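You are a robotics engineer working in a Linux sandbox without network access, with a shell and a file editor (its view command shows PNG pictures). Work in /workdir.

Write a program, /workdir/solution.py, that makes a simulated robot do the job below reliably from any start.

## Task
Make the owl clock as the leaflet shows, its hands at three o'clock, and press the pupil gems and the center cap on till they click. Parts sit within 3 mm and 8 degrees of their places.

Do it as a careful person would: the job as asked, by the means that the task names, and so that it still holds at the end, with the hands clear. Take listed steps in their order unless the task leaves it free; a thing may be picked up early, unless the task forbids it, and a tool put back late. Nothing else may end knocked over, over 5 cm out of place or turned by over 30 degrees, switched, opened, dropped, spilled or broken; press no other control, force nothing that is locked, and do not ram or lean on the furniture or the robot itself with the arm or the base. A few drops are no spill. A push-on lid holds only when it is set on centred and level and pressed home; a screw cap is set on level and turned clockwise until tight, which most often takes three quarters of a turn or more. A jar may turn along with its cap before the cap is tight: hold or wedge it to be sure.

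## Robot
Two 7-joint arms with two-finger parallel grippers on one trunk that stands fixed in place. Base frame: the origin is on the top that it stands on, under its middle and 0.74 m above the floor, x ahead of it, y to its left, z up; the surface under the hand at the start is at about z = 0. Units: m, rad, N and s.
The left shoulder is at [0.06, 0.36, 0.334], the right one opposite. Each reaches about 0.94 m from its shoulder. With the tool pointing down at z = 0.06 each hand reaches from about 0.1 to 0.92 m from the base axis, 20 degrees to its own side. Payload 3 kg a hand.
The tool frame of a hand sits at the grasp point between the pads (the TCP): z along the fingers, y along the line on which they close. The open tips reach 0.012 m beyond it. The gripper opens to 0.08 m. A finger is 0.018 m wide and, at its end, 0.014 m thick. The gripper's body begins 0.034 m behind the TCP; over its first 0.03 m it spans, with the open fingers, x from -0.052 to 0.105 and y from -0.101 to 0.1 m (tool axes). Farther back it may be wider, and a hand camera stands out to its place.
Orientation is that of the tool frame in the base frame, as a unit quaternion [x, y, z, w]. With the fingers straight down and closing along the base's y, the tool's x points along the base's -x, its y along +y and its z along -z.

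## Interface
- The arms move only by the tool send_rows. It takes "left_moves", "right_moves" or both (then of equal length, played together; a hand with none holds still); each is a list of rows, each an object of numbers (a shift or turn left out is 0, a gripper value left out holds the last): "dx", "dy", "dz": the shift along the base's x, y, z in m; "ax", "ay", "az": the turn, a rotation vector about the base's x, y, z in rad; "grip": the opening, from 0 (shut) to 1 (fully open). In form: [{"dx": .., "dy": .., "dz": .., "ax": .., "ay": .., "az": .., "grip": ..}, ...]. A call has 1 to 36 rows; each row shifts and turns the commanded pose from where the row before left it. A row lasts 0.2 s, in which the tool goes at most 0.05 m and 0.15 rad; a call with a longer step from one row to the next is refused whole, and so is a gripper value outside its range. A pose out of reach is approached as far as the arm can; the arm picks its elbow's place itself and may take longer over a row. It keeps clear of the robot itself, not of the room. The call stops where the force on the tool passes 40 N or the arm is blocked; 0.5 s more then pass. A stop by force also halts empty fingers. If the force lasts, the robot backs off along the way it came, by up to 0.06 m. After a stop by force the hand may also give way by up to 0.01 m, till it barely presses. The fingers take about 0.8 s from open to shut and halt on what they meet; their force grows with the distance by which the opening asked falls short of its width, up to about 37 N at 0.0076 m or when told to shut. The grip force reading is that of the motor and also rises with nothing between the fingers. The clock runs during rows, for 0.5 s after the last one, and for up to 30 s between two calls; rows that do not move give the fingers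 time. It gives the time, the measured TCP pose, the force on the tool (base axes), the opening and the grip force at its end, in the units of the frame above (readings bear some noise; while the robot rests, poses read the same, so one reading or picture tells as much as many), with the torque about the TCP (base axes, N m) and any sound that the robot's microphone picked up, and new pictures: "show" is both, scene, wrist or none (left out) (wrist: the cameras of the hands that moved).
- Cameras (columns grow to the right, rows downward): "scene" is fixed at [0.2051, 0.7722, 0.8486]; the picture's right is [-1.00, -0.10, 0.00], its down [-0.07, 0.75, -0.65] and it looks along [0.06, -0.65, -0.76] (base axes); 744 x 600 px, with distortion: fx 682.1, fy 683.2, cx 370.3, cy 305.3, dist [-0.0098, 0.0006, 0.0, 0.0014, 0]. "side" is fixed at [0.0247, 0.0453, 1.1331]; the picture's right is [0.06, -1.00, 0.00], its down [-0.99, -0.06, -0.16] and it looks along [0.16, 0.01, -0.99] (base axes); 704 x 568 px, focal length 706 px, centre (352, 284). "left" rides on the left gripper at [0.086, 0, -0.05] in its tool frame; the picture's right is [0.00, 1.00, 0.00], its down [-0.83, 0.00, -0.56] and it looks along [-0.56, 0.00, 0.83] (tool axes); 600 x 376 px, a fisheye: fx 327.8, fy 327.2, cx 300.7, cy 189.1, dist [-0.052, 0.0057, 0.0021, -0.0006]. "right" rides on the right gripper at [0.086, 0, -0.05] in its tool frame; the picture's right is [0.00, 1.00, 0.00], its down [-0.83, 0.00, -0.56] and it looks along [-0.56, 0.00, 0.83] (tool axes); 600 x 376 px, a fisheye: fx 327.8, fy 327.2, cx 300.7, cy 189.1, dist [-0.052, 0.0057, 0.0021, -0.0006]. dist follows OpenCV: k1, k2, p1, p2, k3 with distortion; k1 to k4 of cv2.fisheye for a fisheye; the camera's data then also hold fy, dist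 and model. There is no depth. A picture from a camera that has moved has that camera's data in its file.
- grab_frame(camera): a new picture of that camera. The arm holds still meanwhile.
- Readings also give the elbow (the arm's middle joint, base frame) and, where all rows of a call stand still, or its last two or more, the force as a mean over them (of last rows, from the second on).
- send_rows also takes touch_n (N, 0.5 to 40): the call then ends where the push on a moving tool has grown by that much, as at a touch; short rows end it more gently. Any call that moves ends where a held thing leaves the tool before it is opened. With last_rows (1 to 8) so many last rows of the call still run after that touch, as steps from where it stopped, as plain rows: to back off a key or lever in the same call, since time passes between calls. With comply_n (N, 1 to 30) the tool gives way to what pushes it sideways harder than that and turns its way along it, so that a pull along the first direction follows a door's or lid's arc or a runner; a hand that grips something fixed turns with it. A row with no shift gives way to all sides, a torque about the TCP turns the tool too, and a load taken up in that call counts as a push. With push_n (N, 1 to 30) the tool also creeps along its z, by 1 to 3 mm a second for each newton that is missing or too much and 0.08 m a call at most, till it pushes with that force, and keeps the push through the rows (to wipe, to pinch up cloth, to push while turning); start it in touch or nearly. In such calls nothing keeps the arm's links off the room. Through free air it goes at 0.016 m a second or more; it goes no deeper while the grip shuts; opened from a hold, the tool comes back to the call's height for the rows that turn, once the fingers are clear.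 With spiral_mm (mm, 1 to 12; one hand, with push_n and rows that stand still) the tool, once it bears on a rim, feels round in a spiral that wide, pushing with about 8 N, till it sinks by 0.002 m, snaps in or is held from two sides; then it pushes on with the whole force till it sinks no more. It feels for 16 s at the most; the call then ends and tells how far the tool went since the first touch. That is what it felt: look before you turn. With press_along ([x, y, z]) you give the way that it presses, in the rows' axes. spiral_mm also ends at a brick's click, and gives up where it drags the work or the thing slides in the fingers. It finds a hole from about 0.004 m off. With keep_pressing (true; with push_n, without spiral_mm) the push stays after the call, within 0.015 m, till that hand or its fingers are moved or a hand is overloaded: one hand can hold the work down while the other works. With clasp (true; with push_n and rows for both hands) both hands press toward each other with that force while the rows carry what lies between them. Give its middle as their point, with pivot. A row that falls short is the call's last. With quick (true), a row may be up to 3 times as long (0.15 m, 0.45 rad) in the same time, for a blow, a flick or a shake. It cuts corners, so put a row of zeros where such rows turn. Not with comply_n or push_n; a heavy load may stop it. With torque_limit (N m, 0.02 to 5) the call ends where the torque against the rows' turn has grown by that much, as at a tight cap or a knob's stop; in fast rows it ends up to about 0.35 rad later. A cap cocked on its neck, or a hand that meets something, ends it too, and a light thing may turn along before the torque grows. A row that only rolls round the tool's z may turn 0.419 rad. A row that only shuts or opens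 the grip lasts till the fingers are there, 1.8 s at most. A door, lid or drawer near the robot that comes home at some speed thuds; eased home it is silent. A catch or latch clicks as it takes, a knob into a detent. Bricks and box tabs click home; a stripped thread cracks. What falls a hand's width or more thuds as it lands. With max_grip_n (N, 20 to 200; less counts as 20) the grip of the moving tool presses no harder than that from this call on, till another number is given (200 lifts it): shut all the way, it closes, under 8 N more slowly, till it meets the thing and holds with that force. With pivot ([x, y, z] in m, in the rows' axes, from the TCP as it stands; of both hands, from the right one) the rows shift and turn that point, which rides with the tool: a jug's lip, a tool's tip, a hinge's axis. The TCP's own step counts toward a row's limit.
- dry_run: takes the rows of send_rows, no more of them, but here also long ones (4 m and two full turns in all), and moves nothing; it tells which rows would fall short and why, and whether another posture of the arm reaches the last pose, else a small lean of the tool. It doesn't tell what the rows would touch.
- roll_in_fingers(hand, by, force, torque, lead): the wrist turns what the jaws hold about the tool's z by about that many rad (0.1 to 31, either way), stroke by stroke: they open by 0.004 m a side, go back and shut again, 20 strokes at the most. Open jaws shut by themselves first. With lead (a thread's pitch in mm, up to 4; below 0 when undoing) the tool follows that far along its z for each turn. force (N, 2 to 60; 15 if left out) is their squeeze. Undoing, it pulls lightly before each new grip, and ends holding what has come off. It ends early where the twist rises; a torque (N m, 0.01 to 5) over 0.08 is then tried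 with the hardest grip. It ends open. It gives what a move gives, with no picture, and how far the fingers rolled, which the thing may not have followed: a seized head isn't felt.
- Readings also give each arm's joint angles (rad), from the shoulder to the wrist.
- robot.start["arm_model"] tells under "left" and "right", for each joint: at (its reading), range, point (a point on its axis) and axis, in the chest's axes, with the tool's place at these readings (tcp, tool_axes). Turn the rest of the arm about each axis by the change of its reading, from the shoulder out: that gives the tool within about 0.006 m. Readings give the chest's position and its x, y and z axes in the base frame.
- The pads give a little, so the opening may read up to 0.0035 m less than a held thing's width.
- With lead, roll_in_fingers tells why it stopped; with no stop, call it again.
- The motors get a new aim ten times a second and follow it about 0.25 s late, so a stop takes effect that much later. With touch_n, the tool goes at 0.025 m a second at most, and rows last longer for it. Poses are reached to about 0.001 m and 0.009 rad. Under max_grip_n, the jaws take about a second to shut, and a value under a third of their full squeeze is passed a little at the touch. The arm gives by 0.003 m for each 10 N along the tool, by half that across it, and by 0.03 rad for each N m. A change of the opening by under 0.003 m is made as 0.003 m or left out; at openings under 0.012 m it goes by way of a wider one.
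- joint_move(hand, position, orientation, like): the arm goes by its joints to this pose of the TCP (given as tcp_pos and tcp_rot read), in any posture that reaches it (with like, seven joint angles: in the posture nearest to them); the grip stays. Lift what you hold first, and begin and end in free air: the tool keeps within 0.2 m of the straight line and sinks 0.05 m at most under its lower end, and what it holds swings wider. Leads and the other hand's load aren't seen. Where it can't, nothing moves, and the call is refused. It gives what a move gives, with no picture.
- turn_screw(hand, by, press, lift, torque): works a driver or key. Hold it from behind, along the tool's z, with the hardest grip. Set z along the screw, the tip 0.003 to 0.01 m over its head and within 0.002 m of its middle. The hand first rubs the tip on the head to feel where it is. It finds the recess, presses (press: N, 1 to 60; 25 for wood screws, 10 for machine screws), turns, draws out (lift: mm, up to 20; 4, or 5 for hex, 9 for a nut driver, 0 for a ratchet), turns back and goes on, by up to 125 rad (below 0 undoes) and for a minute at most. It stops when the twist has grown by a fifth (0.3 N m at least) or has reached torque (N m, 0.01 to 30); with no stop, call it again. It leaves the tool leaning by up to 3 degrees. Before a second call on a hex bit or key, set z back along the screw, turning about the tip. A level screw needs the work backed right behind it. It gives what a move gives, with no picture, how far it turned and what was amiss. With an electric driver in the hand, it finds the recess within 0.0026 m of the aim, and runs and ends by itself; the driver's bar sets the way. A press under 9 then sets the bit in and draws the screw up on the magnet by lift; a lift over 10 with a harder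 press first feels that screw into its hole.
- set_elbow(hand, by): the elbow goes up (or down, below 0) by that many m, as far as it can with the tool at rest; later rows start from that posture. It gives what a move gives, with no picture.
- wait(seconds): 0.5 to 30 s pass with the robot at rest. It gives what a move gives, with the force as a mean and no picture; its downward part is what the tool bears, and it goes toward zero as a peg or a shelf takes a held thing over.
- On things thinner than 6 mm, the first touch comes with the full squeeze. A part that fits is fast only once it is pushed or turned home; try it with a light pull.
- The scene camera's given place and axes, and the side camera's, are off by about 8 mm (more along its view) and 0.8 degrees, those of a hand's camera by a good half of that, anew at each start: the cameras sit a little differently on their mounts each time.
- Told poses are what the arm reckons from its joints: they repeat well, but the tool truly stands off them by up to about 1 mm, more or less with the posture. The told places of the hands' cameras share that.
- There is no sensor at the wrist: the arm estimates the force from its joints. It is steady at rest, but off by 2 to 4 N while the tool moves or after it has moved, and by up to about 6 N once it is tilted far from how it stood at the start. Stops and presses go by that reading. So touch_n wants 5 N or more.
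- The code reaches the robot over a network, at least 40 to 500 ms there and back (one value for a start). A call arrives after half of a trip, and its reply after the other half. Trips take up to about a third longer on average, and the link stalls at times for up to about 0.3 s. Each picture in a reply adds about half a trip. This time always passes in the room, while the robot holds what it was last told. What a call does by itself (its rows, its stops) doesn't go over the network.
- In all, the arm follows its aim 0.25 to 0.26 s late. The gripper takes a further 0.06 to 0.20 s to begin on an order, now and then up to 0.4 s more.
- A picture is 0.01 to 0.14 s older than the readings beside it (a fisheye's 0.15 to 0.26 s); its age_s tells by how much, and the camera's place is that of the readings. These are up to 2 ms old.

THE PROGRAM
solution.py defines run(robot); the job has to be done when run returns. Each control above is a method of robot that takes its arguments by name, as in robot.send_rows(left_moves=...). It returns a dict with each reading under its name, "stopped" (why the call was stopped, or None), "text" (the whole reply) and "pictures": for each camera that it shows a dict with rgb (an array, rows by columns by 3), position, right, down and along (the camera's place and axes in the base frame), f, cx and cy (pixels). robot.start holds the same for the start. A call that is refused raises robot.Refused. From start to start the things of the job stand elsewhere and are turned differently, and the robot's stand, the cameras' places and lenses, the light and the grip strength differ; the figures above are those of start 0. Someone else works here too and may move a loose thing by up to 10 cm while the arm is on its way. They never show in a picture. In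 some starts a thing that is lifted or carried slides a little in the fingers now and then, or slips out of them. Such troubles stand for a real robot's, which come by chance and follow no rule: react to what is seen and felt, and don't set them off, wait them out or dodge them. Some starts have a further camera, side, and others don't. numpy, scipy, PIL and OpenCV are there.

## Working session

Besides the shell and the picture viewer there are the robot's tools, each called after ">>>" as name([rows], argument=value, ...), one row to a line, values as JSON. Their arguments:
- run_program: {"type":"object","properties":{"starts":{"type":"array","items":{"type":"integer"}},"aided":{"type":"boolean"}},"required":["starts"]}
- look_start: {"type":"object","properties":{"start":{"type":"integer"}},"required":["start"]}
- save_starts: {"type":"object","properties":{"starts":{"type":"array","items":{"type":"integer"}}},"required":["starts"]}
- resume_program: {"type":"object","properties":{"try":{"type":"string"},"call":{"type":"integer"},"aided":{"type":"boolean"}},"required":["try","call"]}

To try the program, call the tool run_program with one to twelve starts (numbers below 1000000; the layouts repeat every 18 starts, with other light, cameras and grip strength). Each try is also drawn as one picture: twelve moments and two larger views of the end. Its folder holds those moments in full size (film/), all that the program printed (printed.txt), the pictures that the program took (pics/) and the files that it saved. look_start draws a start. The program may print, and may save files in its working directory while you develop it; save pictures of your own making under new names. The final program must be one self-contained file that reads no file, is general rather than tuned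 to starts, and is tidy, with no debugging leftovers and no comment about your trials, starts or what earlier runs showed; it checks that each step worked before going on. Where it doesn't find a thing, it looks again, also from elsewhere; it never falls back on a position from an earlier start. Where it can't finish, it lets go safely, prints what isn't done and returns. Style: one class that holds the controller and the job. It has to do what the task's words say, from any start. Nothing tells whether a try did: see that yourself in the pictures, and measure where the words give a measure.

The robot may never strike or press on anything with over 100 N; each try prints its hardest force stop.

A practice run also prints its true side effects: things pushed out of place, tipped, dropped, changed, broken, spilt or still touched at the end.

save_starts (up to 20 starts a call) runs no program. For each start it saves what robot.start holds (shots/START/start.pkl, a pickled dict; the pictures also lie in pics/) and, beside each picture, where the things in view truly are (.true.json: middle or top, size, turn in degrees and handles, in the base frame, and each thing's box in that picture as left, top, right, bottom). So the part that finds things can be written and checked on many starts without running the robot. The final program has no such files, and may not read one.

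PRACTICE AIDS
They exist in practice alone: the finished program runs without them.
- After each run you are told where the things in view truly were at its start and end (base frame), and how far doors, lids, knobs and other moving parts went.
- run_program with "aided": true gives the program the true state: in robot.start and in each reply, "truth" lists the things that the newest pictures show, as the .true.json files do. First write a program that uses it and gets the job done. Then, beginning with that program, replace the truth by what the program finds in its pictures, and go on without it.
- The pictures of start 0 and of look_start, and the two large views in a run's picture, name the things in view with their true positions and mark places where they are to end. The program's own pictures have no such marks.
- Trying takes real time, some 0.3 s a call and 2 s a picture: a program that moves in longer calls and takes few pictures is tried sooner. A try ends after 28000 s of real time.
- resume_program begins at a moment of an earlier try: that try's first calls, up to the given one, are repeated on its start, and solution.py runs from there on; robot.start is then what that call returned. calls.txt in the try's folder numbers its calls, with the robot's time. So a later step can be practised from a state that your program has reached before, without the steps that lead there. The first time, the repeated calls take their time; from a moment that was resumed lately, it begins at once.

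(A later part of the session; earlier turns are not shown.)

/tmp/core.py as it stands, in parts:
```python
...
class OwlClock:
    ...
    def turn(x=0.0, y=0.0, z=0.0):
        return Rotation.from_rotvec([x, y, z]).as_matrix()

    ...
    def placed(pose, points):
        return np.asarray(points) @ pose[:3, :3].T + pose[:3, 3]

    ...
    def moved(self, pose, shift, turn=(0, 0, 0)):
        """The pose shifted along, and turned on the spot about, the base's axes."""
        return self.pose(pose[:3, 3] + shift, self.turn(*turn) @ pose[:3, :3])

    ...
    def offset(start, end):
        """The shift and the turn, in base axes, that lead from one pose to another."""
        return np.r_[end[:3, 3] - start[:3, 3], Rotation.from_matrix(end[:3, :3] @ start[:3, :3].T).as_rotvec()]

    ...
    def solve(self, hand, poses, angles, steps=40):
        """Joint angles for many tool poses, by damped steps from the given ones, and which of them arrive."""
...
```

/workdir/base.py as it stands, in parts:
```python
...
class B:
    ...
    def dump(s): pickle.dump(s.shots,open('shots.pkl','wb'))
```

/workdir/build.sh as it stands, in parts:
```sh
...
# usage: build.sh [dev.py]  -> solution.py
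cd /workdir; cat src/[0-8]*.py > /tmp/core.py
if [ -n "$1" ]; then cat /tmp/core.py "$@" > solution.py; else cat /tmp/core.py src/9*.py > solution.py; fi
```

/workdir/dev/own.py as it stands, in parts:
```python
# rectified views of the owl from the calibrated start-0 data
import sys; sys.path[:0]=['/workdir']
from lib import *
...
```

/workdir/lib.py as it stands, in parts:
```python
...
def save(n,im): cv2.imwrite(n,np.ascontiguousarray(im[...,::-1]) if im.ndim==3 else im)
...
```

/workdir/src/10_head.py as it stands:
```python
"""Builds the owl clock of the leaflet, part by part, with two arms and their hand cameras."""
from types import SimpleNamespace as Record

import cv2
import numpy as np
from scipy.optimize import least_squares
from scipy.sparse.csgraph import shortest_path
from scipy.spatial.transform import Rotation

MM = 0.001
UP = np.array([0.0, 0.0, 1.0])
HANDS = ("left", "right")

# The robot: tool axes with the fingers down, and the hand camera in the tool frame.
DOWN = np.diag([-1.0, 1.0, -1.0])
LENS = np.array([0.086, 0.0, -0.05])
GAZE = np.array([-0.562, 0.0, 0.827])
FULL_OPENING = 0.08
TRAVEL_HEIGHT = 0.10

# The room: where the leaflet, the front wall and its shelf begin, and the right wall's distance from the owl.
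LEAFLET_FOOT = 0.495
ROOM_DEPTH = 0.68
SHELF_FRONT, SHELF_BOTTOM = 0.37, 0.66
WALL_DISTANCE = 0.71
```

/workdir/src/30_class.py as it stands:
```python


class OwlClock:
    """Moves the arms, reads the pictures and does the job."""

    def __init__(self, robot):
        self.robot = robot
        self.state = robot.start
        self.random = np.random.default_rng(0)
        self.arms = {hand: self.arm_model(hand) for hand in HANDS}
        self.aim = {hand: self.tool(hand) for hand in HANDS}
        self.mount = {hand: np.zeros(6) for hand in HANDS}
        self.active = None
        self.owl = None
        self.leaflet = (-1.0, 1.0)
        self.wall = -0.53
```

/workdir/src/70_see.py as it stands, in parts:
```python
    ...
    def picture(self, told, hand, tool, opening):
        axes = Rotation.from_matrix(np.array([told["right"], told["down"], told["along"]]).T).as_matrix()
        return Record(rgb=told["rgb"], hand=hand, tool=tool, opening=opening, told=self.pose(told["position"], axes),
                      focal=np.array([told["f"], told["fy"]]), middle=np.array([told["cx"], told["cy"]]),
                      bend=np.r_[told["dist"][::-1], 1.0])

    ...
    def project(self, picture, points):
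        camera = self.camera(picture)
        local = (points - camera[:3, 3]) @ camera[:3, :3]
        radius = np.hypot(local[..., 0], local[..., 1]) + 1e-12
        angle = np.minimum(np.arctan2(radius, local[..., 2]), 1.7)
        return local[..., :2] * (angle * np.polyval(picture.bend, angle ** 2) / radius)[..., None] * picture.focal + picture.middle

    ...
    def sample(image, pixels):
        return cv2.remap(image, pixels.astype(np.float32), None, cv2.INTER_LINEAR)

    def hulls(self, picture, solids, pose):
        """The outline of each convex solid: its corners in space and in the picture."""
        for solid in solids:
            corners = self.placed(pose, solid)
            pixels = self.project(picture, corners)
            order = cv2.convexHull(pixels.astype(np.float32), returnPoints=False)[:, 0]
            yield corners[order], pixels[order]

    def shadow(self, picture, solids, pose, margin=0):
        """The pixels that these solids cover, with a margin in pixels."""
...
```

View /tmp/v/a.png

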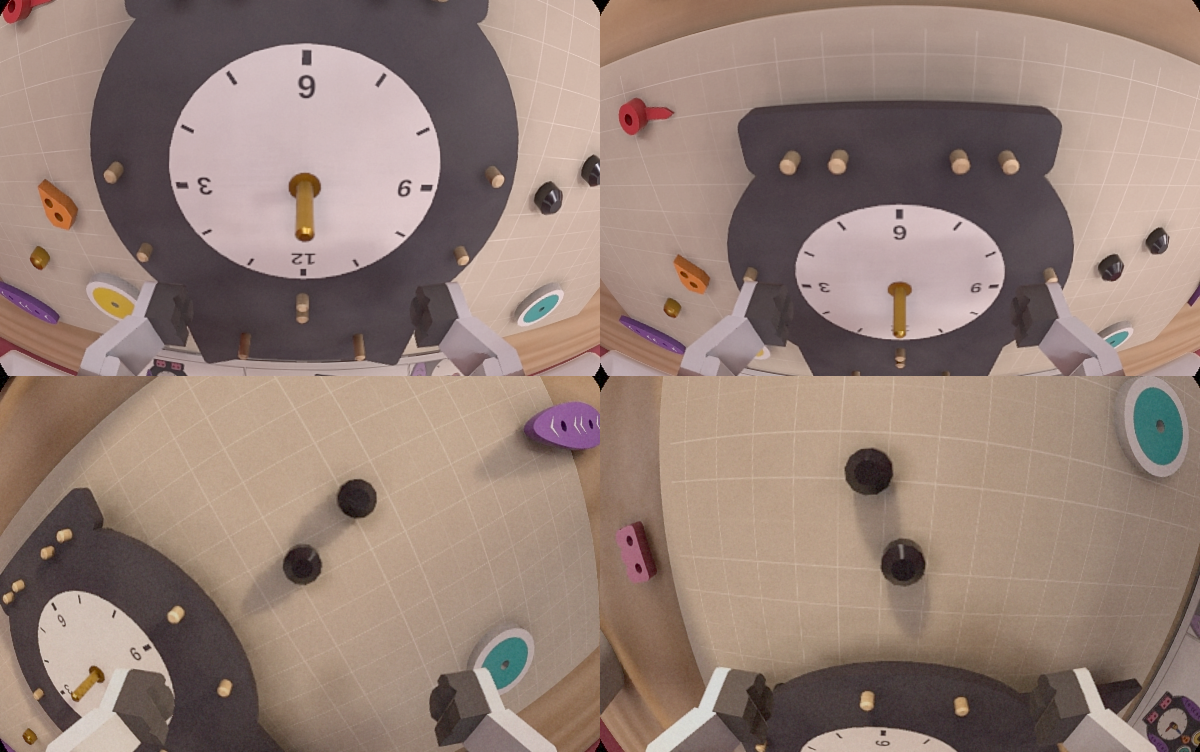

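```bash
cd /workdir; python3 - <<'E'
p='src/70_see.py'; t=open(p).read()
t=t.replace("""        return Record(rgb=told["rgb"], hand=hand,""","""        rgb = cv2.GaussianBlur(np.asarray(told["rgb"], np.float32), (0, 0), 0.6)
        return Record(rgb=rgb, hand=hand,""")
t+='''
    def cue(self, picture, look, rgb):
        """How much these colours have this look: dark, light, or the colour of a kind of part."""
        rgb = np.log(rgb * self.gains[picture.hand] + 6)
        if look in ("dark", "light"):
            return rgb.mean(-1) * (1.5 if look == "light" else -1.5)
        hue, spread, pale, full = COLOURS[look]
        chroma = rgb @ CHROMA
        off = (np.degrees(np.arctan2(chroma[..., 1], chroma[..., 0])) - hue + 180) % 360 - 180
        return np.clip((np.linalg.norm(chroma, axis=-1) - pale) / (full - pale), 0, 1) * np.clip(2 - np.abs(off) / spread, 0, 1)

    def blind(self, picture):
        """The pixels that show the camera's own fingers, or nothing."""
        mask = self.shadow(picture, self.fingers(picture.opening), picture.tool, 7)
        mask[:3] = mask[-3:] = mask[:, :3] = mask[:, -3:] = 1
        return mask | (picture.rgb.max(2) < 2)

    def contour(self, picture, model, pose, blind):
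        """Points on the visible outlines of a model's layers, with their outward normals in the picture."""
        facing = self.camera(picture)[:3, 3] - pose[:3, 3]
        facing = pose[:3, 2] @ facing / np.linalg.norm(facing)
        for look, solids in model[::-1]:
            if np.ptp(solids[0][:, 2]) == 0 and facing < 0.3:
                continue
            points, normals = [], []
            for corners, pixels in self.hulls(picture, solids, pose):
                sides = np.roll(pixels, -1, 0) - pixels
                length = np.linalg.norm(sides, axis=1)
                ends = np.cumsum(length)
                along = np.linspace(0, ends[-1], int(ends[-1] / max(2.0, ends[-1] / 120)) + 2)[1:-1]
                side = np.searchsorted(ends, along)
                share = ((ends[side] - along) / length[side])[:, None]
                points.append(share * corners[side] + (1 - share) * corners[(side + 1) % len(corners)])
                normals.append(sides[side, ::-1] * [1, -1] / length[side, None])
            points, normals = np.vstack(points), np.vstack(normals)
            if len(points):
                pixels, own = self.project(picture, points), self.shadow(picture, solids, pose)
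                clear = self.sample(1 - blind, pixels[None])[0] > self.sample(own, (pixels + 2.5 * normals)[None])[0]
                if clear.any():
                    yield look, points[clear], normals[clear], pixels[clear]
            blind = blind | self.shadow(picture, solids, pose, 2)

    def edges(self, picture, model, pose, reach, blind):
        """For each outline point: its place, its normal, and where along that the edge is seen (or nan)."""
        steps = np.arange(-reach - 1.5, reach + 2, 0.5)
        found = [np.zeros((0, 6))]
        for look, points, normals, pixels in self.contour(picture, model, pose, blind):
            profile = self.sample(picture.rgb, pixels[:, None] + steps[:, None] * normals[:, None])
            cue = self.cue(picture, look, profile)
            slope = np.linalg.norm(profile[:, 2:] - profile[:, :-2], axis=2)
            before, peak, after = slope[:, 1:-3], slope[:, 2:-2], slope[:, 3:-1]
            rise = cue[:, :-6] - cue[:, 6:]
            score = np.where((peak >= before) & (peak > after) & (rise > 0.25), rise * np.sqrt(peak), 0)
            best = np.arange(len(score)), (score / (1 + (steps[3:-3] / reach) ** 2)).argmax(1)
            shift = steps[3:-3][best[1]] + 0.25 * (before - after)[best] / np.minimum((before + after - 2 * peak)[best], -1e-6)
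            found.append(np.c_[points, normals, np.where(score[best] > 0, shift + (pixels * normals).sum(1), np.nan)])
        found = np.vstack(found)
        return found[:, :3], found[:, 3:5], found[:, 5]

    def fit(self, model, pose, pictures, slack, reaches=(10, 5, 3, 2), cover=None, axes=np.eye(3), calibrate=False):
        """Moves a model till its outlines lie on the pictures' edges.

        `slack` is how far it may be off, along and about `axes`; `cover` gives for each picture the pixels that other
        things hide. Returns the pose, the share of the outline that is borne out and the number of points that are.
        """
        start, count = pose, len(pictures)
        frame = np.kron(np.eye(2), axes)
        stiffness = np.diag(np.r_[np.zeros(6), (MOUNT_SLACK if calibrate else np.full(6, 1e-7)) ** -2.0,
                                  np.tile([(0.3 * MM) ** -2] * 3 + [0.2 ** -2], count)])
        stiffness[:6, :6] = frame @ np.diag(np.asarray(slack, float) ** -2) @ frame.T
        extra = np.zeros((count, 4))
        for reach in reaches:
            seen = []
            for k, picture in enumerate(pictures):
                shifted = self.moved(pose, extra[k, :3])
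                points, normals, edge = self.edges(picture, model, shifted, reach, self.blind(picture) | (cover[k] if cover else 0))
                seen.append((self.placed(np.linalg.inv(shifted), points), normals, edge))
            for _ in range(3):
                mount = self.mount[pictures[0].hand]
                curvature = stiffness.copy()
                pull = -stiffness @ np.r_[self.offset(start, pose), mount * calibrate, extra.ravel()]
                misses = []
                for k, (picture, (points, normals, edge)) in enumerate(zip(pictures, seen)):
                    points, camera = self.placed(pose, points) + extra[k, :3], self.camera(picture)
                    along = (self.project(picture, points + 1e-5 * np.eye(4, 3)[:, None]) * normals).sum(2)
                    gradient, miss = (along[:3] - along[3]).T / 1e-5, np.nan_to_num(edge - along[3] - extra[k, 3], nan=1e3)
                    slope = np.zeros((len(points), len(pull)))
                    slope[:, :12] = np.c_[gradient, np.cross(points - pose[:3, 3], gradient), -gradient @ picture.told[:3, :3],
                                          -np.cross(points - camera[:3, 3], gradient) @ picture.told[:3, :3]]
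                    slope[:, 12 + 4 * k:16 + 4 * k] = np.c_[gradient, np.ones(len(points))]
                    weight = 2 / (1 + (miss / (0.4 * reach)) ** 2) ** 2
                    curvature += slope.T * weight @ slope
                    pull += slope.T @ (weight * miss)
                    misses.append(miss)
                step = np.linalg.solve(curvature, pull)
                pose, extra = self.moved(pose, step[:3], step[3:6]), extra + step[12:].reshape(count, 4)
                self.mount[pictures[0].hand] = mount + step[6:12] * calibrate
        good = np.abs(np.concatenate(misses)) < 1.0
        return Record(pose=pose, support=good.sum() / max(len(good), 1), points=good.sum(), misses=misses, extra=extra)
'''
open(p,'w').write(t)
p='src/30_class.py'; t=open(p).read()
t+="        self.gains = {hand: np.ones(3, np.float32) for hand in HANDS}\n"
open(p,'w').write(t)
p='src/10_head.py'; t=open(p).read()
t=t.replace("FULL_OPENING = 0.08","MOUNT_SLACK = np.array([3 * MM, 3 * MM, 6 * MM, 0.01, 0.01, 0.01])\nFULL_OPENING = 0.08")
t+='''
# Colours, in a plane of log RGB that leaves out brightness: hue and its spread in degrees, least and full strength.
CHROMA = np.array([[0.816, 0.0], [-0.408, 0.707], [-0.408, -0.707]], np.float32)
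COLOURS = {}
'''
open(p,'w').write(t)
E
cat > src/45_shape.py <<'E'

    # ------------------------------------------------------------------ shapes, built of convex solids

    @staticmethod
    def circle(radius, x=0.0, y=0.0, count=40):
        angle = np.arange(count) * 2 * np.pi / count
        return np.c_[np.cos(angle), np.sin(angle)] * radius + [x, y]

    @staticmethod
    def box(x0, x1, y0, y1):
        return np.array([[x0, y0], [x1, y0], [x1, y1], [x0, y1]], float)

    @staticmethod
    def solid(outline, *levels):
        """The corners, in metres, of an outline given in millimetres at these heights."""
        return np.vstack([np.c_[outline, np.full(len(outline), level)] for level in levels]) * MM

    def fingers(self, opening):
        """Both fingers in the tool frame, each as a tip and a shank."""
        gap = opening / 2 / MM
        tip = np.vstack([self.solid(self.box(-9, 9, gap, gap + 12), 10), self.solid(self.box(-10, 10, gap, gap + 18), -10)])
        shank = np.vstack([self.solid(self.box(-10, 10, gap + 3, gap + 18), -10), self.solid(self.box(-11, 11, gap + 3, gap + 27), -45)])
        return [solid * [1, side, 1] for solid in (tip, shank) for side in (1, -1)]
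E
cat > dev/dv.py <<'E'
# dev helpers on top of the production core
import sys,os; sys.path[:0]=['/workdir','/tmp']
os.system('cd /workdir; cat src/[0-8]*.py > /tmp/core.py')
from lib import *
from core import *
import core
np.set_printoptions(precision=2,suppress=True,linewidth=170)
class R: pass
def clock(s=1):
    r=R(); r.start=start(s); return OwlClock(r)
def load(run):
    S,T=pickle.load(open(f'/workdir/runs/{run}/shots.pkl','rb')); o=clock()
    P=[]
    for s in S:
        p=o.picture(s['cam'],s['hand'],s['tool'],s['opening']); p.tag=s['tag']; p.truth=s['truth']; P.append(p)
    return o,P,T
def overlay(o,p,model,pose,k=3,crop=None,reach=2,blind=None,gam=0.8):
    b=o.blind(p) if blind is None else blind
    pts,n,e=o.edges(p,model,pose,reach,b); uv=o.project(p,pts)
    im=(255*(p.rgb/255)**gam).astype(np.uint8)
    if crop: 
        c=o.project(p,pose[:3,3]); M=np.array([[k,0,crop/2-k*c[0]],[0,k,crop/2-k*c[1]]]); size=(crop,crop)
    else: M=np.array([[k,0,0],[0,k,0]],float); size=(int(600*k),int(376*k))
    im=cv2.warpAffine(im,M,size,flags=cv2.INTER_CUBIC); bb=cv2.warpAffine(b,M,size)
    im[(cv2.dilate(bb,np.ones((3,3)))-bb)>0]=(0,120,255)
    for u,nn,ee in zip(uv,n,e):
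        ok=abs(ee-u@nn)<1; x=M@[*u,1]
        if 0<=x[0]<size[0]-1 and 0<=x[1]<size[1]-1: im[int(x[1]):int(x[1])+2,int(x[0]):int(x[0])+2]=(0,255,0) if ok else (255,255,255)
    return im
def sheet(ims,n,name='/tmp/v/a.png'):
    ims=list(ims)
    while len(ims)%n: ims.append(ims[0]*0)
    save(name,np.vstack([np.hstack(ims[i:i+n]) for i in range(0,len(ims),n)]))
RUNS=['005_start1','007_start8','007_start6','007_start17','007_start10','007_start5']
E
cat > dev/shape_owl.py <<'E'
from dv import *
G0=dict(ex=10,ea=95,eb=91.5,hy0=70,hy1=71.5,hx=143,earx=160.5,eary=38,bx0=-90.5,bx1=-65,by=60,br=6,th=-25,dial=52.2,dz=0.0,t0=45.3,t1=50,tw=1.1,tn=0.55,
  eyex=106.6,eyey=33.6,b1=77.7,b2=66.7,w1x=35.6,w1y=75,w2x=-8.5,w2y=76.3,fx=-73.5,f1=39,f2=21,pr=3,ps=8,pe=17,sh=28,sr=3,cr=6,ch=1)
def owl(o,g):
    g=Record(**g); c,s,b=o.circle,o.solid,o.box
    body=[c(np.array([g.ea,g.eb]),g.ex,0,72),np.array([[60,g.hy0],[g.hx,g.hy1-0.3],[g.hx,-g.hy1+0.3],[60,-g.hy0]]),
          np.vstack([c(g.br,x,y,16) for x in (g.bx0+g.br,g.bx1-g.br) for y in (g.by-g.br,g.br-g.by)])]
    body+=[np.vstack([[[g.hx,g.eary],[120,g.hy1-0.6]],c(3,g.earx-3,g.hy1-3,12)])*[1,k] for k in (1,-1)]
    ticks=[s(b(g.t0,g.t1,-w,w),0)@o.turn(z=k*np.pi/6) for k in range(12) for w in [g.tw if k%3==0 else g.tn]]
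    def peg(x,y,h,r): return np.vstack([s(c(r,x,y,16),g.dz,h-1.5),s(c(r-1.5,x,y,16),h)])
    pegs=[peg(g.b1,0,g.ps,g.pr),peg(g.b2,0,g.ps,g.pr)]
    for k in (1,-1): pegs+=[peg(x,k*y,h,g.pr) for x,y,h in((g.eyex,g.eyey,g.pe),(g.w1x,g.w1y,g.ps),(g.w2x,g.w2y,g.ps),(g.fx,g.f1,g.ps),(g.fx,g.f2,g.ps))]
    return [('dark',[s(x,g.th,g.dz) for x in body]),('light',[s(c(g.dial,count=72),0)]),('dark',ticks),('light',pegs),('dark',[s(c(g.cr),0,g.ch),peg(0,0,g.sh,g.sr)])]
if __name__=='__main__':
    out={}; ims=[]
    for run in RUNS:
        o,P,T=load(run); M=owl(o,G0)
        for h in HANDS:
            V=[p for p in P if p.tag=='dial' and p.hand==h]
            t=[t for t in V[-1].truth if 'body' in t['name']][0]
            V=[p for p in V if [x for x in p.truth if 'body' in x['name']][0]['centre']==t['centre']]
            X=o.pose(t['centre'],o.turn(z=np.radians(t['yaw']+90)))@o.pose([-0.035,0,-0.002])
            f=o.fit(M,X,V,[.005,.005,.003,.002,.002,.05],(16,10,5,3,2,2),calibrate=True)
            print(run,h,len(V),o.offset(X,f.pose)*1e3,o.mount[h]*1e3,round(f.support,2),f.points,f.extra[:,:3].std()*1e3)
            out[run,h]=(o.mount[h],f.pose)
            if run=='007_start8' and h=='left': ims=[overlay(o,p,M,o.moved(f.pose,e[:3]),1.1) for p,e in zip(V,f.extra)]
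    pickle.dump(out,open('/workdir/dev/cal.pkl','wb')); sheet(ims,2)
E
cd dev; time python3 shape_owl.py
```

```text
Traceback (most recent call last):
  File "/workdir/dev/shape_owl.py", line 17, in <module>
    o,P,T=load(run); M=owl(o,G0)
          ~~~~^^^^^
  File "/workdir/dev/dv.py", line 12, in load
    S,T=pickle.load(open(f'/workdir/runs/{run}/shots.pkl','rb')); o=clock()
                                                                    ~~~~~^^
  File "/workdir/dev/dv.py", line 10, in clock
    r=R(); r.start=start(s); return OwlClock(r)
                   ~~~~~^^^
  File "/workdir/lib.py", line 22, in start
    def start(s): return pickle.load(open(f'shots/{s}/start.pkl','rb'))
                                     ~~~~^^^^^^^^^^^^^^^^^^^^^^^^^^^^^
FileNotFoundError: [Errno 2] No such file or directory: 'shots/1/start.pkl'

real	0m1.181s
user	0m0.895s
sys	0m0.171s
```

View /tmp/v/a.png

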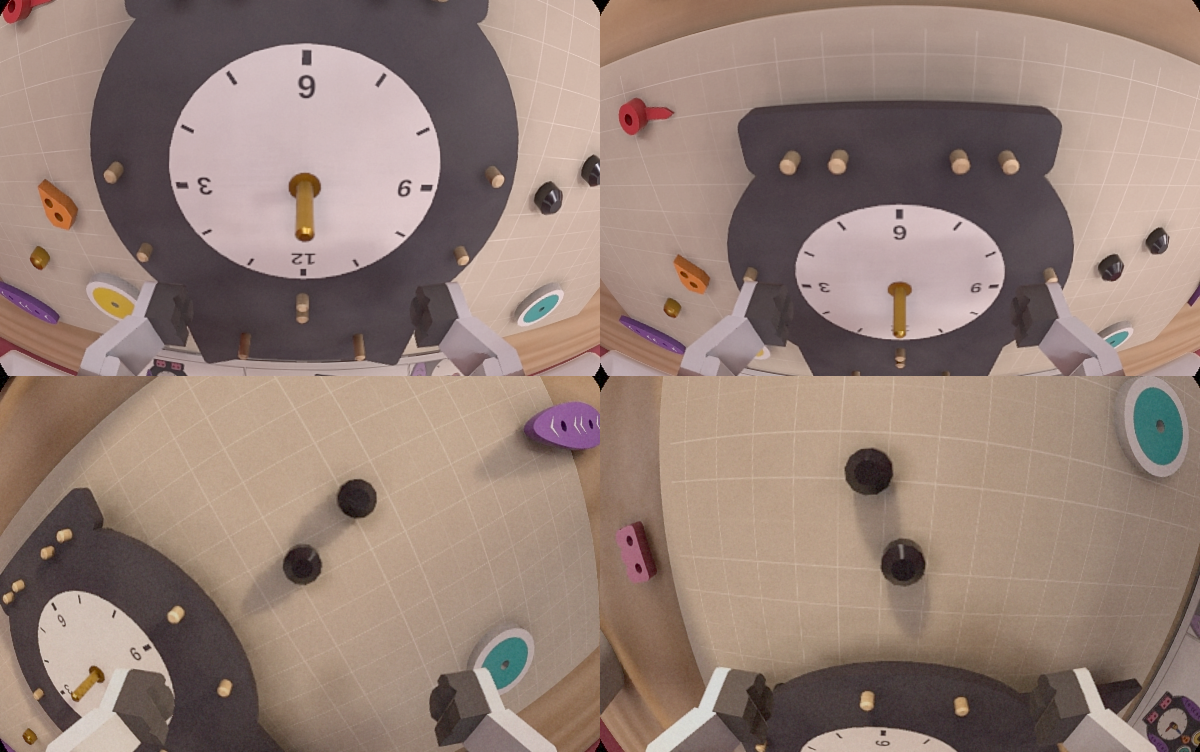

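```bash
cd /workdir; sed -i "s#f'shots/#f'/workdir/shots/#g" lib.py; cd dev; time python3 shape_owl.py
```

```text
005_start1 left 4 [0.66 1.08 0.19 0.42 3.   4.59] [ -0.79  -0.41   5.26  -0.7    1.53 -10.46] 0.86 2676 0.11697227540297912
005_start1 right 4 [ 0.49  0.44 -1.16  0.79  3.21  1.2 ] [ 1.2   2.95 -7.26  5.44 -1.61 -2.57] 0.87 2612 0.14534747539115966
007_start8 left 4 [0.86 0.41 1.52 0.05 1.7  3.08] [ 0.47  1.62 11.45  6.2  -4.68 -4.2 ] 0.84 2675 0.1181794451156367
007_start8 right 4 [ 1.09  0.46 -0.2   0.12  1.65  3.71] [-2.84 -5.33  9.26 -6.31  3.46 -1.91] 0.84 2687 0.1520080409557398
007_start6 left 4 [ 0.45 -0.17  0.63 -0.26  0.99 -3.66] [ 3.35 -1.13 -5.92 -5.07  5.49  4.97] 0.87 2640 0.1478772313648621
007_start6 right 4 [ 0.56 -0.34 -0.3  -0.03  3.31 -2.73] [ 2.    4.47  4.63 -6.94  5.62  0.22] 0.85 2620 0.08946718219703513
007_start17 left 4 [-0.28 -0.07  0.06 -0.92  2.57  2.95] [ 0.61 -1.63  9.79 -1.94  4.72  3.34] 0.85 2613 0.12329785648324025
007_start17 right 4 [-0.28 -0.    0.31 -0.46  0.78 -2.29] [ 1.22  4.67 -0.29  2.24 -1.05 -3.58] 0.86 2594 0.13577053482107837
007_start10 left 4 [ 0.19 -0.35  0.14  1.08  1.98 -2.25] [-1.68  2.39  1.08 -2.99  4.61  2.85] 0.86 2644 0.1039349379576302
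007_start10 right 4 [ 0.54 -0.42  0.47  1.56  1.85 -3.9 ] [ 3.53  3.   -2.51 -3.85  3.02  0.56] 0.86 2627 0.1651527717596665
007_start5 left 3 [-0.29 -0.04  0.15 -0.62  2.88  8.46] [-0.21  2.61  5.32  7.56  1.27 -6.08] 0.84 1670 0.11659386371692368
007_start5 right 4 [ 0.54 -0.27  0.58  0.16  0.03  7.89] [ 6.43  0.16 -1.08 -4.23  1.95  0.01] 0.8 2243 0.1611930221334678
real	0m11.829s
user	0m11.081s
sys	0m0.637s
```

View /tmp/v/a.png

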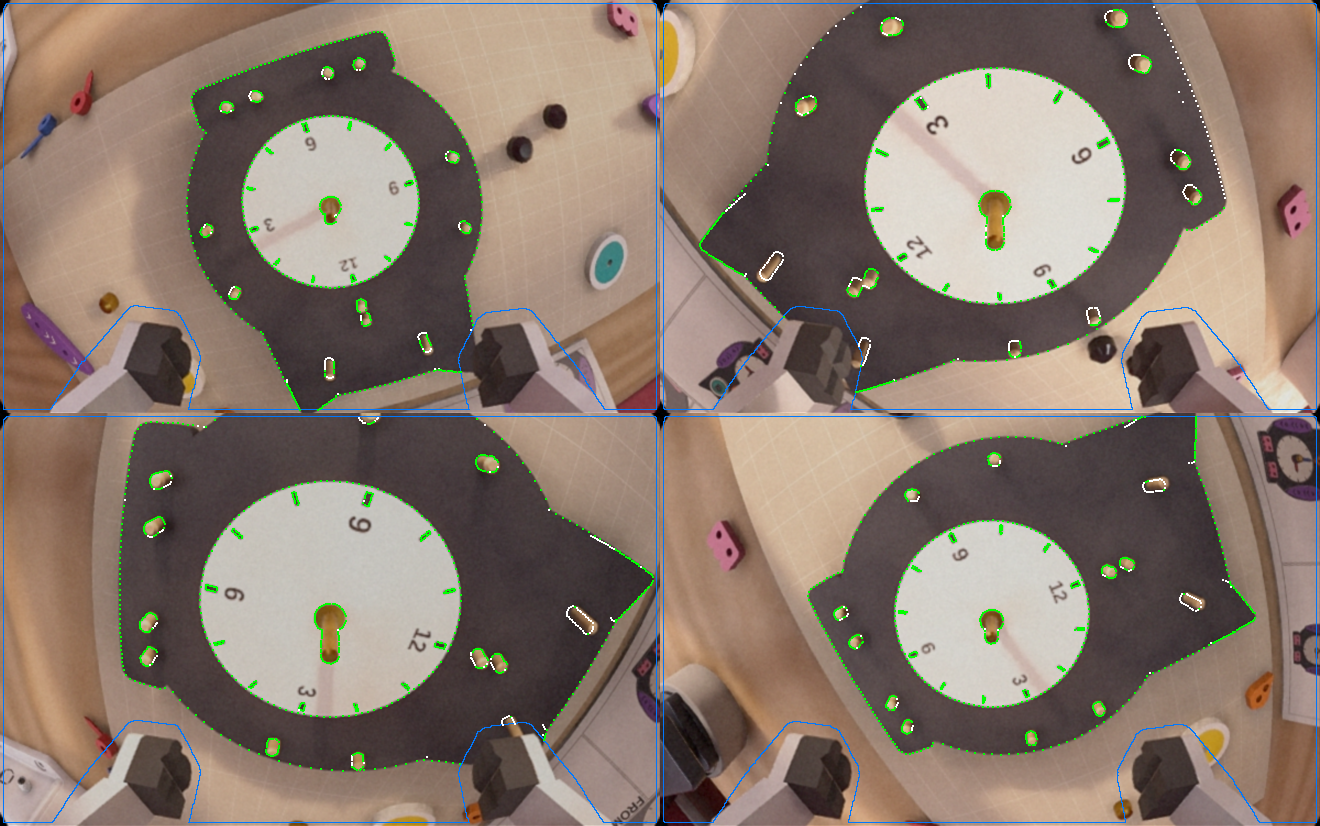

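```bash
cd /workdir/dev; cat > shapefit.py <<'E'
from dv import *
from scipy.spatial import cKDTree
def verts(M): return np.vstack([s for _,S in M for s in S])
def step(build,G,sets,free,slack,cal=False,reach=3,sig=2.0):
    """sets: list of Record(o,V,pose,extra,start); one joint GN step, returns new G"""
    o=sets[0].o; M=build(o,G); v0=verts(M); tree=cKDTree(v0)
    dv=np.stack([(verts(build(o,{**G,k:G[k]+0.01}))-v0)/0.01 for k in free],2)
    n=len(free); H=np.eye(n)/sig**2; b=np.zeros(n); allm=[]
    for s in sets:
        o=s.o; f=o.fit(M,s.pose,s.V,slack,(4,reach),calibrate=cal,cover=getattr(s,'cover',None)); s.pose=f.pose; s.f=f; m=12+4*len(s.V)
        A=np.zeros((n+m,n+m)); c=np.zeros(n+m)
        A[n:,n:]=np.diag(np.r_[np.array(slack)**-2.,(MOUNT_SLACK if cal else np.full(6,1e-7))**-2.,np.tile([3e-4**-2]*3+[0.2**-2],len(s.V))])
        c[n:]=-A[n:,n:]@np.r_[np.zeros(6),o.mount[s.V[0].hand]*cal,f.extra.ravel()]
        for k,p in enumerate(s.V):
            X=o.moved(f.pose,f.extra[k,:3]); P,N,E=o.edges(p,M,X,reach,o.blind(p))
            if not len(P): continue
            al=(o.project(p,P+1e-5*np.eye(4,3)[:,None])*N).sum(2); g=(al[:3]-al[3]).T/1e-5; miss=np.nan_to_num(E-al[3]-f.extra[k,3],nan=1e3)
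            i=tree.query(o.placed(np.linalg.inv(X),P))[1]; C=o.camera(p)
            J=np.zeros((len(P),n+m)); J[:,:n]=np.einsum('pi,pik->pk',g@X[:3,:3],dv[i])
            J[:,n:n+12]=np.c_[g,np.cross(P-X[:3,3],g),-g@p.told[:3,:3],-np.cross(P-C[:3,3],g)@p.told[:3,:3]]
            J[:,n+12+4*k:n+16+4*k]=np.c_[g,np.ones(len(P))]
            w=2/(1+(miss/(0.4*reach))**2)**2; A+=J.T*w@J; c+=J.T@(w*miss); allm.append(miss)
        K=np.linalg.solve(A[n:,n:],A[n:,:n]); H+=A[:n,:n]-A[:n,n:]@K; b+=c[:n]-K.T@c[n:]
    d=np.linalg.solve(H,b); allm=np.concatenate(allm)
    print('support %.3f rms %.3f maxstep %.2f bias %.2f'%((abs(allm)<1).mean(),allm[abs(allm)<1].std(),abs(d).max(),np.mean([s.f.extra[:,3].mean() for s in sets])))
    return {**G,**{k:G[k]+x for k,x in zip(free,d)}}
E
cat > shape_owl2.py <<'E'
from shapefit import *; from shape_owl import *
C=pickle.load(open('cal.pkl','rb')); sets=[]
for run in RUNS:
    o,P,T=load(run)
    for h in HANDS:
        o.mount[h]=C[run,h][0]
        V=[p for p in P if p.tag=='dial' and p.hand==h]; t=[t for t in V[-1].truth if 'body' in t['name']][0]
        V=[p for p in V if [x for x in p.truth if 'body' in x['name']][0]['centre']==t['centre']]
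        sets.append(Record(o=o,V=V,pose=C[run,h][1],key=(run,h),t=t))
G=dict(G0)
for it in range(7): G=step(owl,G,sets,[k for k in G if k not in('tw','tn')],[.005,.005,.003,.001,.001,.05],True,reach=4 if it<4 else 3)
print({k:round(float(v),2) for k,v in G.items()})
print(np.mean([s.pose[:3,3]-s.t['centre'] for s in sets],0)*1e3,np.std([s.pose[:3,3]-s.t['centre'] for s in sets],0)*1e3)
pickle.dump({s.key:(s.o.mount[s.key[1]],s.pose) for s in sets},open('cal.pkl','wb'))
E
time python3 shape_owl2.py
```

```text
support 0.853 rms 0.403 maxstep 8.69 bias 0.00
support 0.905 rms 0.291 maxstep 6.28 bias 0.27
support 0.914 rms 0.275 maxstep 0.58 bias 0.32
support 0.914 rms 0.272 maxstep 0.09 bias 0.32
support 0.917 rms 0.269 maxstep 0.31 bias 0.33
support 0.917 rms 0.265 maxstep 0.08 bias 0.32
support 0.917 rms 0.264 maxstep 0.05 bias 0.31
{'ex': 10.06, 'ea': 95.53, 'eb': 91.94, 'hy0': 70.0, 'hy1': 71.87, 'hx': 143.28, 'earx': 160.73, 'eary': 38.17, 'bx0': -91.07, 'bx1': -65.27, 'by': 59.93, 'br': 6.05, 'th': -9.26, 'dial': 52.12, 'dz': -0.36, 't0': 45.41, 't1': 49.93, 'tw': 1.1, 'tn': 0.55, 'eyex': 109.47, 'eyey': 34.18, 'b1': 78.29, 'b2': 67.23, 'w1x': 36.0, 'w1y': 74.92, 'w2x': -8.16, 'w2y': 76.44, 'fx': -73.42, 'f1': 39.09, 'f2': 21.05, 'pr': 2.73, 'ps': 8.19, 'pe': 17.19, 'sh': 28.06, 'sr': 2.72, 'cr': 5.78, 'ch': 0.74}
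[-34.67   0.31  -2.5 ] [0.41 0.59 0.68]
real	0m38.776s
user	0m52.826s
sys	0m0.664s
```

```bash
cd /workdir/dev; cat > parts_view.py <<'E'
from dv import *
C=pickle.load(open('cal.pkl','rb'))
o,P,T=load('007_start10')
for h in HANDS: o.mount[h]=C['007_start10',h][0]
def rect(n,w,h,px,k=0,z=None):
    best=[]
    for p in P:
        if p.tag!=n: continue
        for t in p.truth:
            if t['name']==n and np.linalg.norm(o.project(p,np.array(t['centre']))-[300,188])<60: best.append((p,t))
    p,t=best[k]; X=o.pose([*t['centre'][:2],z or t['foot_top_z'][1]],o.turn(z=np.radians(t['yaw'])))
    i,j=np.meshgrid(np.arange(w),np.arange(h)); Q=np.stack([(i-w/2)*px,(h/2-j)*px,0*i],-1)*MM
    im=cv2.remap(p.rgb,o.project(p,o.placed(X,Q)).astype(np.float32),None,cv2.INTER_CUBIC).clip(0,255); im=(255*(im/255)**0.75).astype(np.uint8).copy()
    for m in range(-60,61,5):
        x=int(w/2+m/px); y=int(h/2-m/px)
        for a in range(-60,61,5): cv2.circle(im,(x,int(h/2-a/px)),2 if m%10==0 and a%10==0 else 1,(0,255,0) if m and a else (255,255,255),-1)
    print(n,t['size']); return im
A=rect('owl wing',400,960,0.125,1)
B=np.vstack([np.hstack([rect('owl foot',480,320,0.1,0),rect('owl beak',480,320,0.125,1)]),np.hstack([rect('hour hand',480,320,0.15,1),rect('minute hand',480,320,0.2,1)]),np.hstack([rect('teal eye disc',480,320,0.2,1),rect('pupil gem',480,320,0.1,1,0.016)])])
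save('/tmp/v/a.png',np.hstack([A,B]))
E
python3 parts_view.py
```

```text
owl wing [0.033, 0.108, 0.009]
owl foot [0.036, 0.023, 0.009]Traceback (most recent call last):
  File "/workdir/dev/parts_view.py", line 19, in <module>
    B=np.vstack([np.hstack([rect('owl foot',480,320,0.1,0),rect('owl beak',480,320,0.125,1)]),np.hstack([rect('hour hand',480,320,0.15,1),rect('minute hand',480,320,0.2,1)]),np.hstack([rect('teal eye disc',480,320,0.2,1),rect('pupil gem',480,320,0.1,1,0.016)])])
                                                           ~~~~^^^^^^^^^^^^^^^^^^^^^^^^^^^^
  File "/workdir/dev/parts_view.py", line 11, in rect
    p,t=best[k]; X=o.pose([*t['centre'][:2],z or t['foot_top_z'][1]],o.turn(z=np.radians(t['yaw'])))
        ~~~~^^^
IndexError: list index out of range
```

View /tmp/v/a.png

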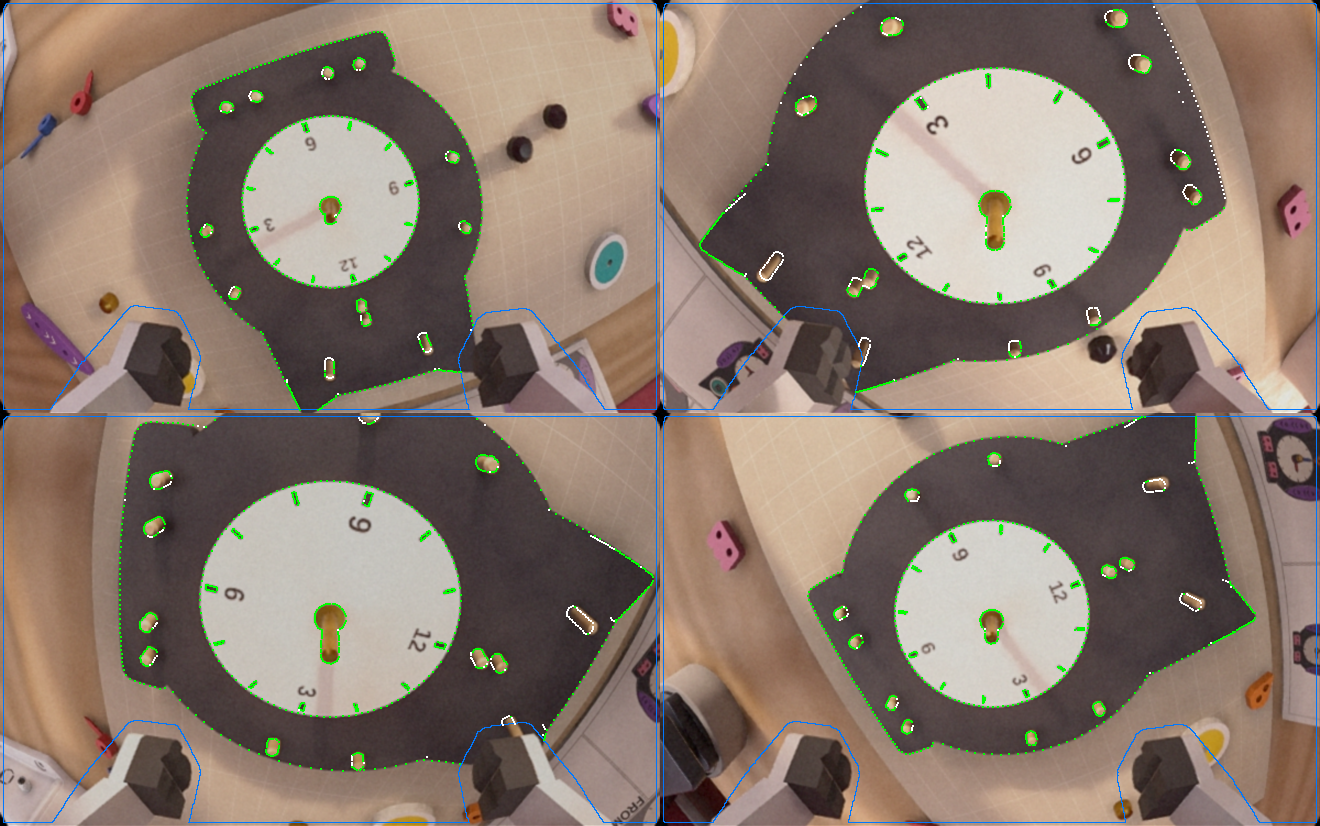

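```bash
cd /workdir/dev; rm -f /tmp/v/a.png; sed -i 's/<60: best/<(160 if "beak" in n else 60): best/' parts_view.py; python3 parts_view.py
```

```text
owl wing [0.033, 0.108, 0.009]
owl foot [0.036, 0.023, 0.009]
owl beak [0.024, 0.035, 0.009]
hour hand [0.018, 0.039, 0.009]
minute hand [0.018, 0.053, 0.009]
teal eye disc [0.052, 0.052, 0.009]
pupil gem [0.019, 0.019, 0.013]
```

View /tmp/v/a.png

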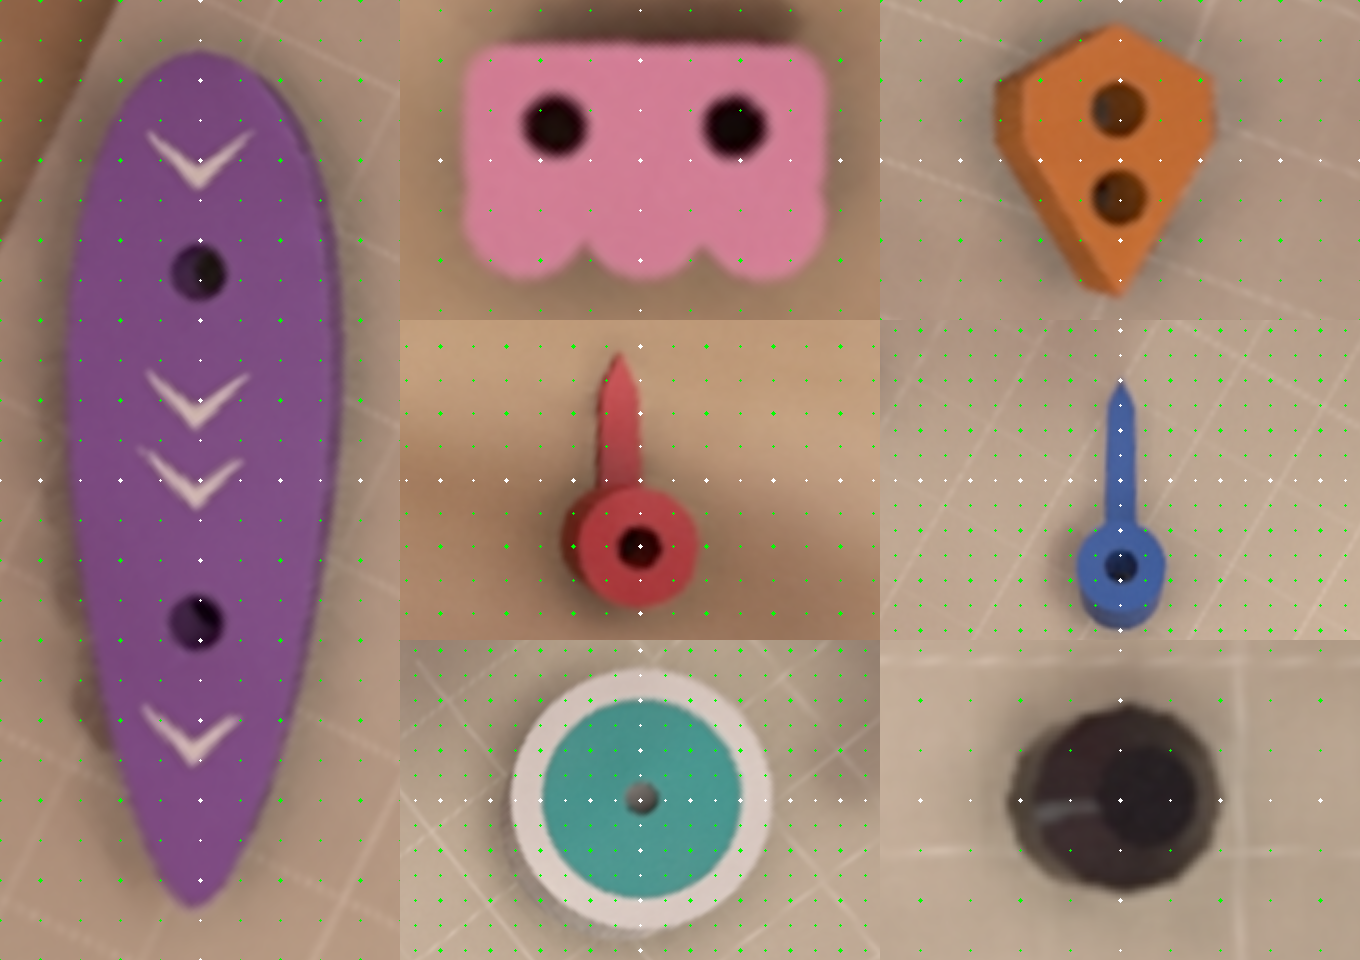

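```bash
cd /workdir/dev; rm -f /tmp/v/a.png; cat > shape_parts.py <<'E'
from dv import *
def holes(o,g,*at): return ('dark',[o.solid(o.circle(g.hr,x,y,24),9) for x,y in at])
def wing(o,g):
    g=Record(**g); c=o.circle(1,count=64); y=c[:,1]*(g.b+g.k*c[:,0]+g.m*c[:,0]**2+g.n*c[:,0]**3)
    return [('wing',[o.solid(np.c_[g.a*c[:,0]+g.x,y],0,9)]),holes(o,g,(22,0),(-22,0))]
def foot(o,g):
    g=Record(**g); c=o.circle
    base=np.vstack([c(g.cr,x,y,16) for x in(g.x1-g.cr,g.x0+g.cr) for y in(g.w-g.cr,g.cr-g.w)])
    return [('foot',[o.solid(x,0,9) for x in [base]+[c(g.tr,g.tx,k*g.ty,24) for k in(-1,0,1)]]),holes(o,g,(0,9),(0,-9))]
def beak(o,g):
    g=Record(**g)
    return [('beak',[o.solid(np.array([[g.top,0],[g.x1,g.w1],[g.x2,g.w2],[g.tip,0],[g.x2,-g.w2],[g.x1,-g.w1]]),0,9)]),holes(o,g,(5.5,0),(-5.5,0))]
def hand(name):
    def f(o,g):
        g=Record(**g)
        return [(name,[o.solid(o.circle(g.r),0,9),o.solid(np.array([[5,g.w0],[g.x1,g.w1],[g.tip,0],[g.x1,-g.w1],[5,-g.w0]]),g.z0,g.z1)]),holes(o,g,(0,0))]
    return f
def disc(name):
    def f(o,g):
        g=Record(**g); return [(name,[o.solid(o.circle(g.r),9)]),holes(o,g,(0,0))]
    return f
def gem(o,g):
    g=Record(**g); return [('dark',[np.vstack([o.solid(o.circle(g.r0),0),o.solid(o.circle(g.r1),g.z1),o.solid(o.circle(g.r2),g.z2)])])]
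def cap(o,g):
    g=Record(**g); return [('cap',[np.vstack([o.solid(o.circle(g.r),0)]+[o.solid(o.circle(g.r*np.cos(a)),g.z1+(g.z2-g.z1)*np.sin(a)) for a in(0,.4,.8,1.2)])])]
# name -> builder, params, origin offset along x from the bbox centre
PARTS={'owl wing':(wing,dict(a=54,x=-4,b=16,k=4,m=0,n=0,hr=3.4),4),'owl foot':(foot,dict(cr=4,x1=8.3,x0=-9,w=18,tr=6.5,tx=-8.7,ty=11.6,hr=3.4),3.4),
 'owl beak':(beak,dict(top=16.3,x1=9.7,w1=11.8,x2=3.5,w2=12,tip=-18.3,hr=3.4),0.8),
 'hour hand':(hand('hour'),dict(r=9,w0=3.3,w1=3.2,x1=24,tip=30,z0=0,z1=2,hr=3.4),-10.5),'minute hand':(hand('minute'),dict(r=9,w0=3,w1=2.8,x1=38,tip=44,z0=0,z1=2,hr=3.4),-17.5),
 'yellow eye disc':(disc('yellow'),dict(r=20,hr=3.4),0),'teal eye disc':(disc('teal'),dict(r=20,hr=3.4),0),
 'pupil gem':(gem,dict(r0=9.5,r1=9.5,z1=7,r2=5,z2=13),0),'center cap':(cap,dict(r=8,z1=9,z2=14),0)}
def tpose(o,t): return o.pose([*t['centre'][:2],t['foot_top_z'][0]],o.turn(z=np.radians(t['yaw']+90)))@o.pose([PARTS[t['name']][2]*MM,0,0])
def loadcal(run):
    C=pickle.load(open('/workdir/dev/cal.pkl','rb')); o,P,T=load(run)
    for h in HANDS:
        o.mount[h]=C[run,h][0]; p=[p for p in P if p.tag=='dial' and p.hand==h][-1]
        w=np.median(o.sample(p.rgb,o.project(p,o.placed(C[run,h][1],o.solid(o.circle(25),0)))[None])[0],0); o.gains[h]=w.mean()/w
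        o.white=w
    return o,P,T
if __name__=='__main__':
    import matplotlib; matplotlib.use('Agg'); import matplotlib.pyplot as plt
    fig,ax=plt.subplots(1,1,figsize=(12,8))
    for run in RUNS:
        o,P,T=loadcal(run); print(run,o.gains,o.white)
        for p in P:
            b=o.blind(p); allm=b*0
            for t in p.truth:
                if t['name'] not in PARTS: continue
                f,g,_=PARTS[t['name']]; M=f(o,g); X=tpose(o,t)
                if t['tilt']>1 or np.linalg.norm(X[:3,3]-p.told[:3,3])>0.3: continue
                m=cv2.erode(o.shadow(p,M[0][1],X),np.ones((5,5)))&(1-b)
                if len(M)>1: m&=1-o.shadow(p,M[1][1],X,2)
                px=p.rgb[m>0]
                if len(px)<50 or t['name']!=p.tag: continue
                px=px[np.random.randint(len(px),size=60)]; c=np.log(px*o.gains[p.hand]+6)@CHROMA
                ax.scatter(np.degrees(np.arctan2(c[:,1],c[:,0])),np.linalg.norm(c,axis=1),s=4,c=(px/255).clip(0,1) if 'cap' not in t['name'] else 'g')
            if p.tag in('survey','owl foot'):
                Q=np.c_[np.random.uniform(0.08,0.48,300),np.random.uniform(-0.28,0.3,300),np.zeros(300)]; uv=o.project(p,Q)
                px=o.sample(p.rgb,uv[None])[0][o.sample(1-b,uv[None])[0]>0]; c=np.log(px*o.gains[p.hand]+6)@CHROMA
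                ax.scatter(np.degrees(np.arctan2(c[:,1],c[:,0])),np.linalg.norm(c,axis=1),s=1,c='gray')
    ax.grid(); ax.set_xticks(range(-180,181,20)); plt.tight_layout(); plt.savefig('/tmp/v/a.png')
E
python3 shape_parts.py 2>&1 | tail -12
```

```text
Traceback (most recent call last):
  File "/workdir/dev/shape_parts.py", line 41, in <module>
    import matplotlib; matplotlib.use('Agg'); import matplotlib.pyplot as plt
    ^^^^^^^^^^^^^^^^^
ModuleNotFoundError: No module named 'matplotlib'
```

View /tmp/v/a.png

```text
The path /tmp/v/a.png does not exist. Please provide a valid path.
```

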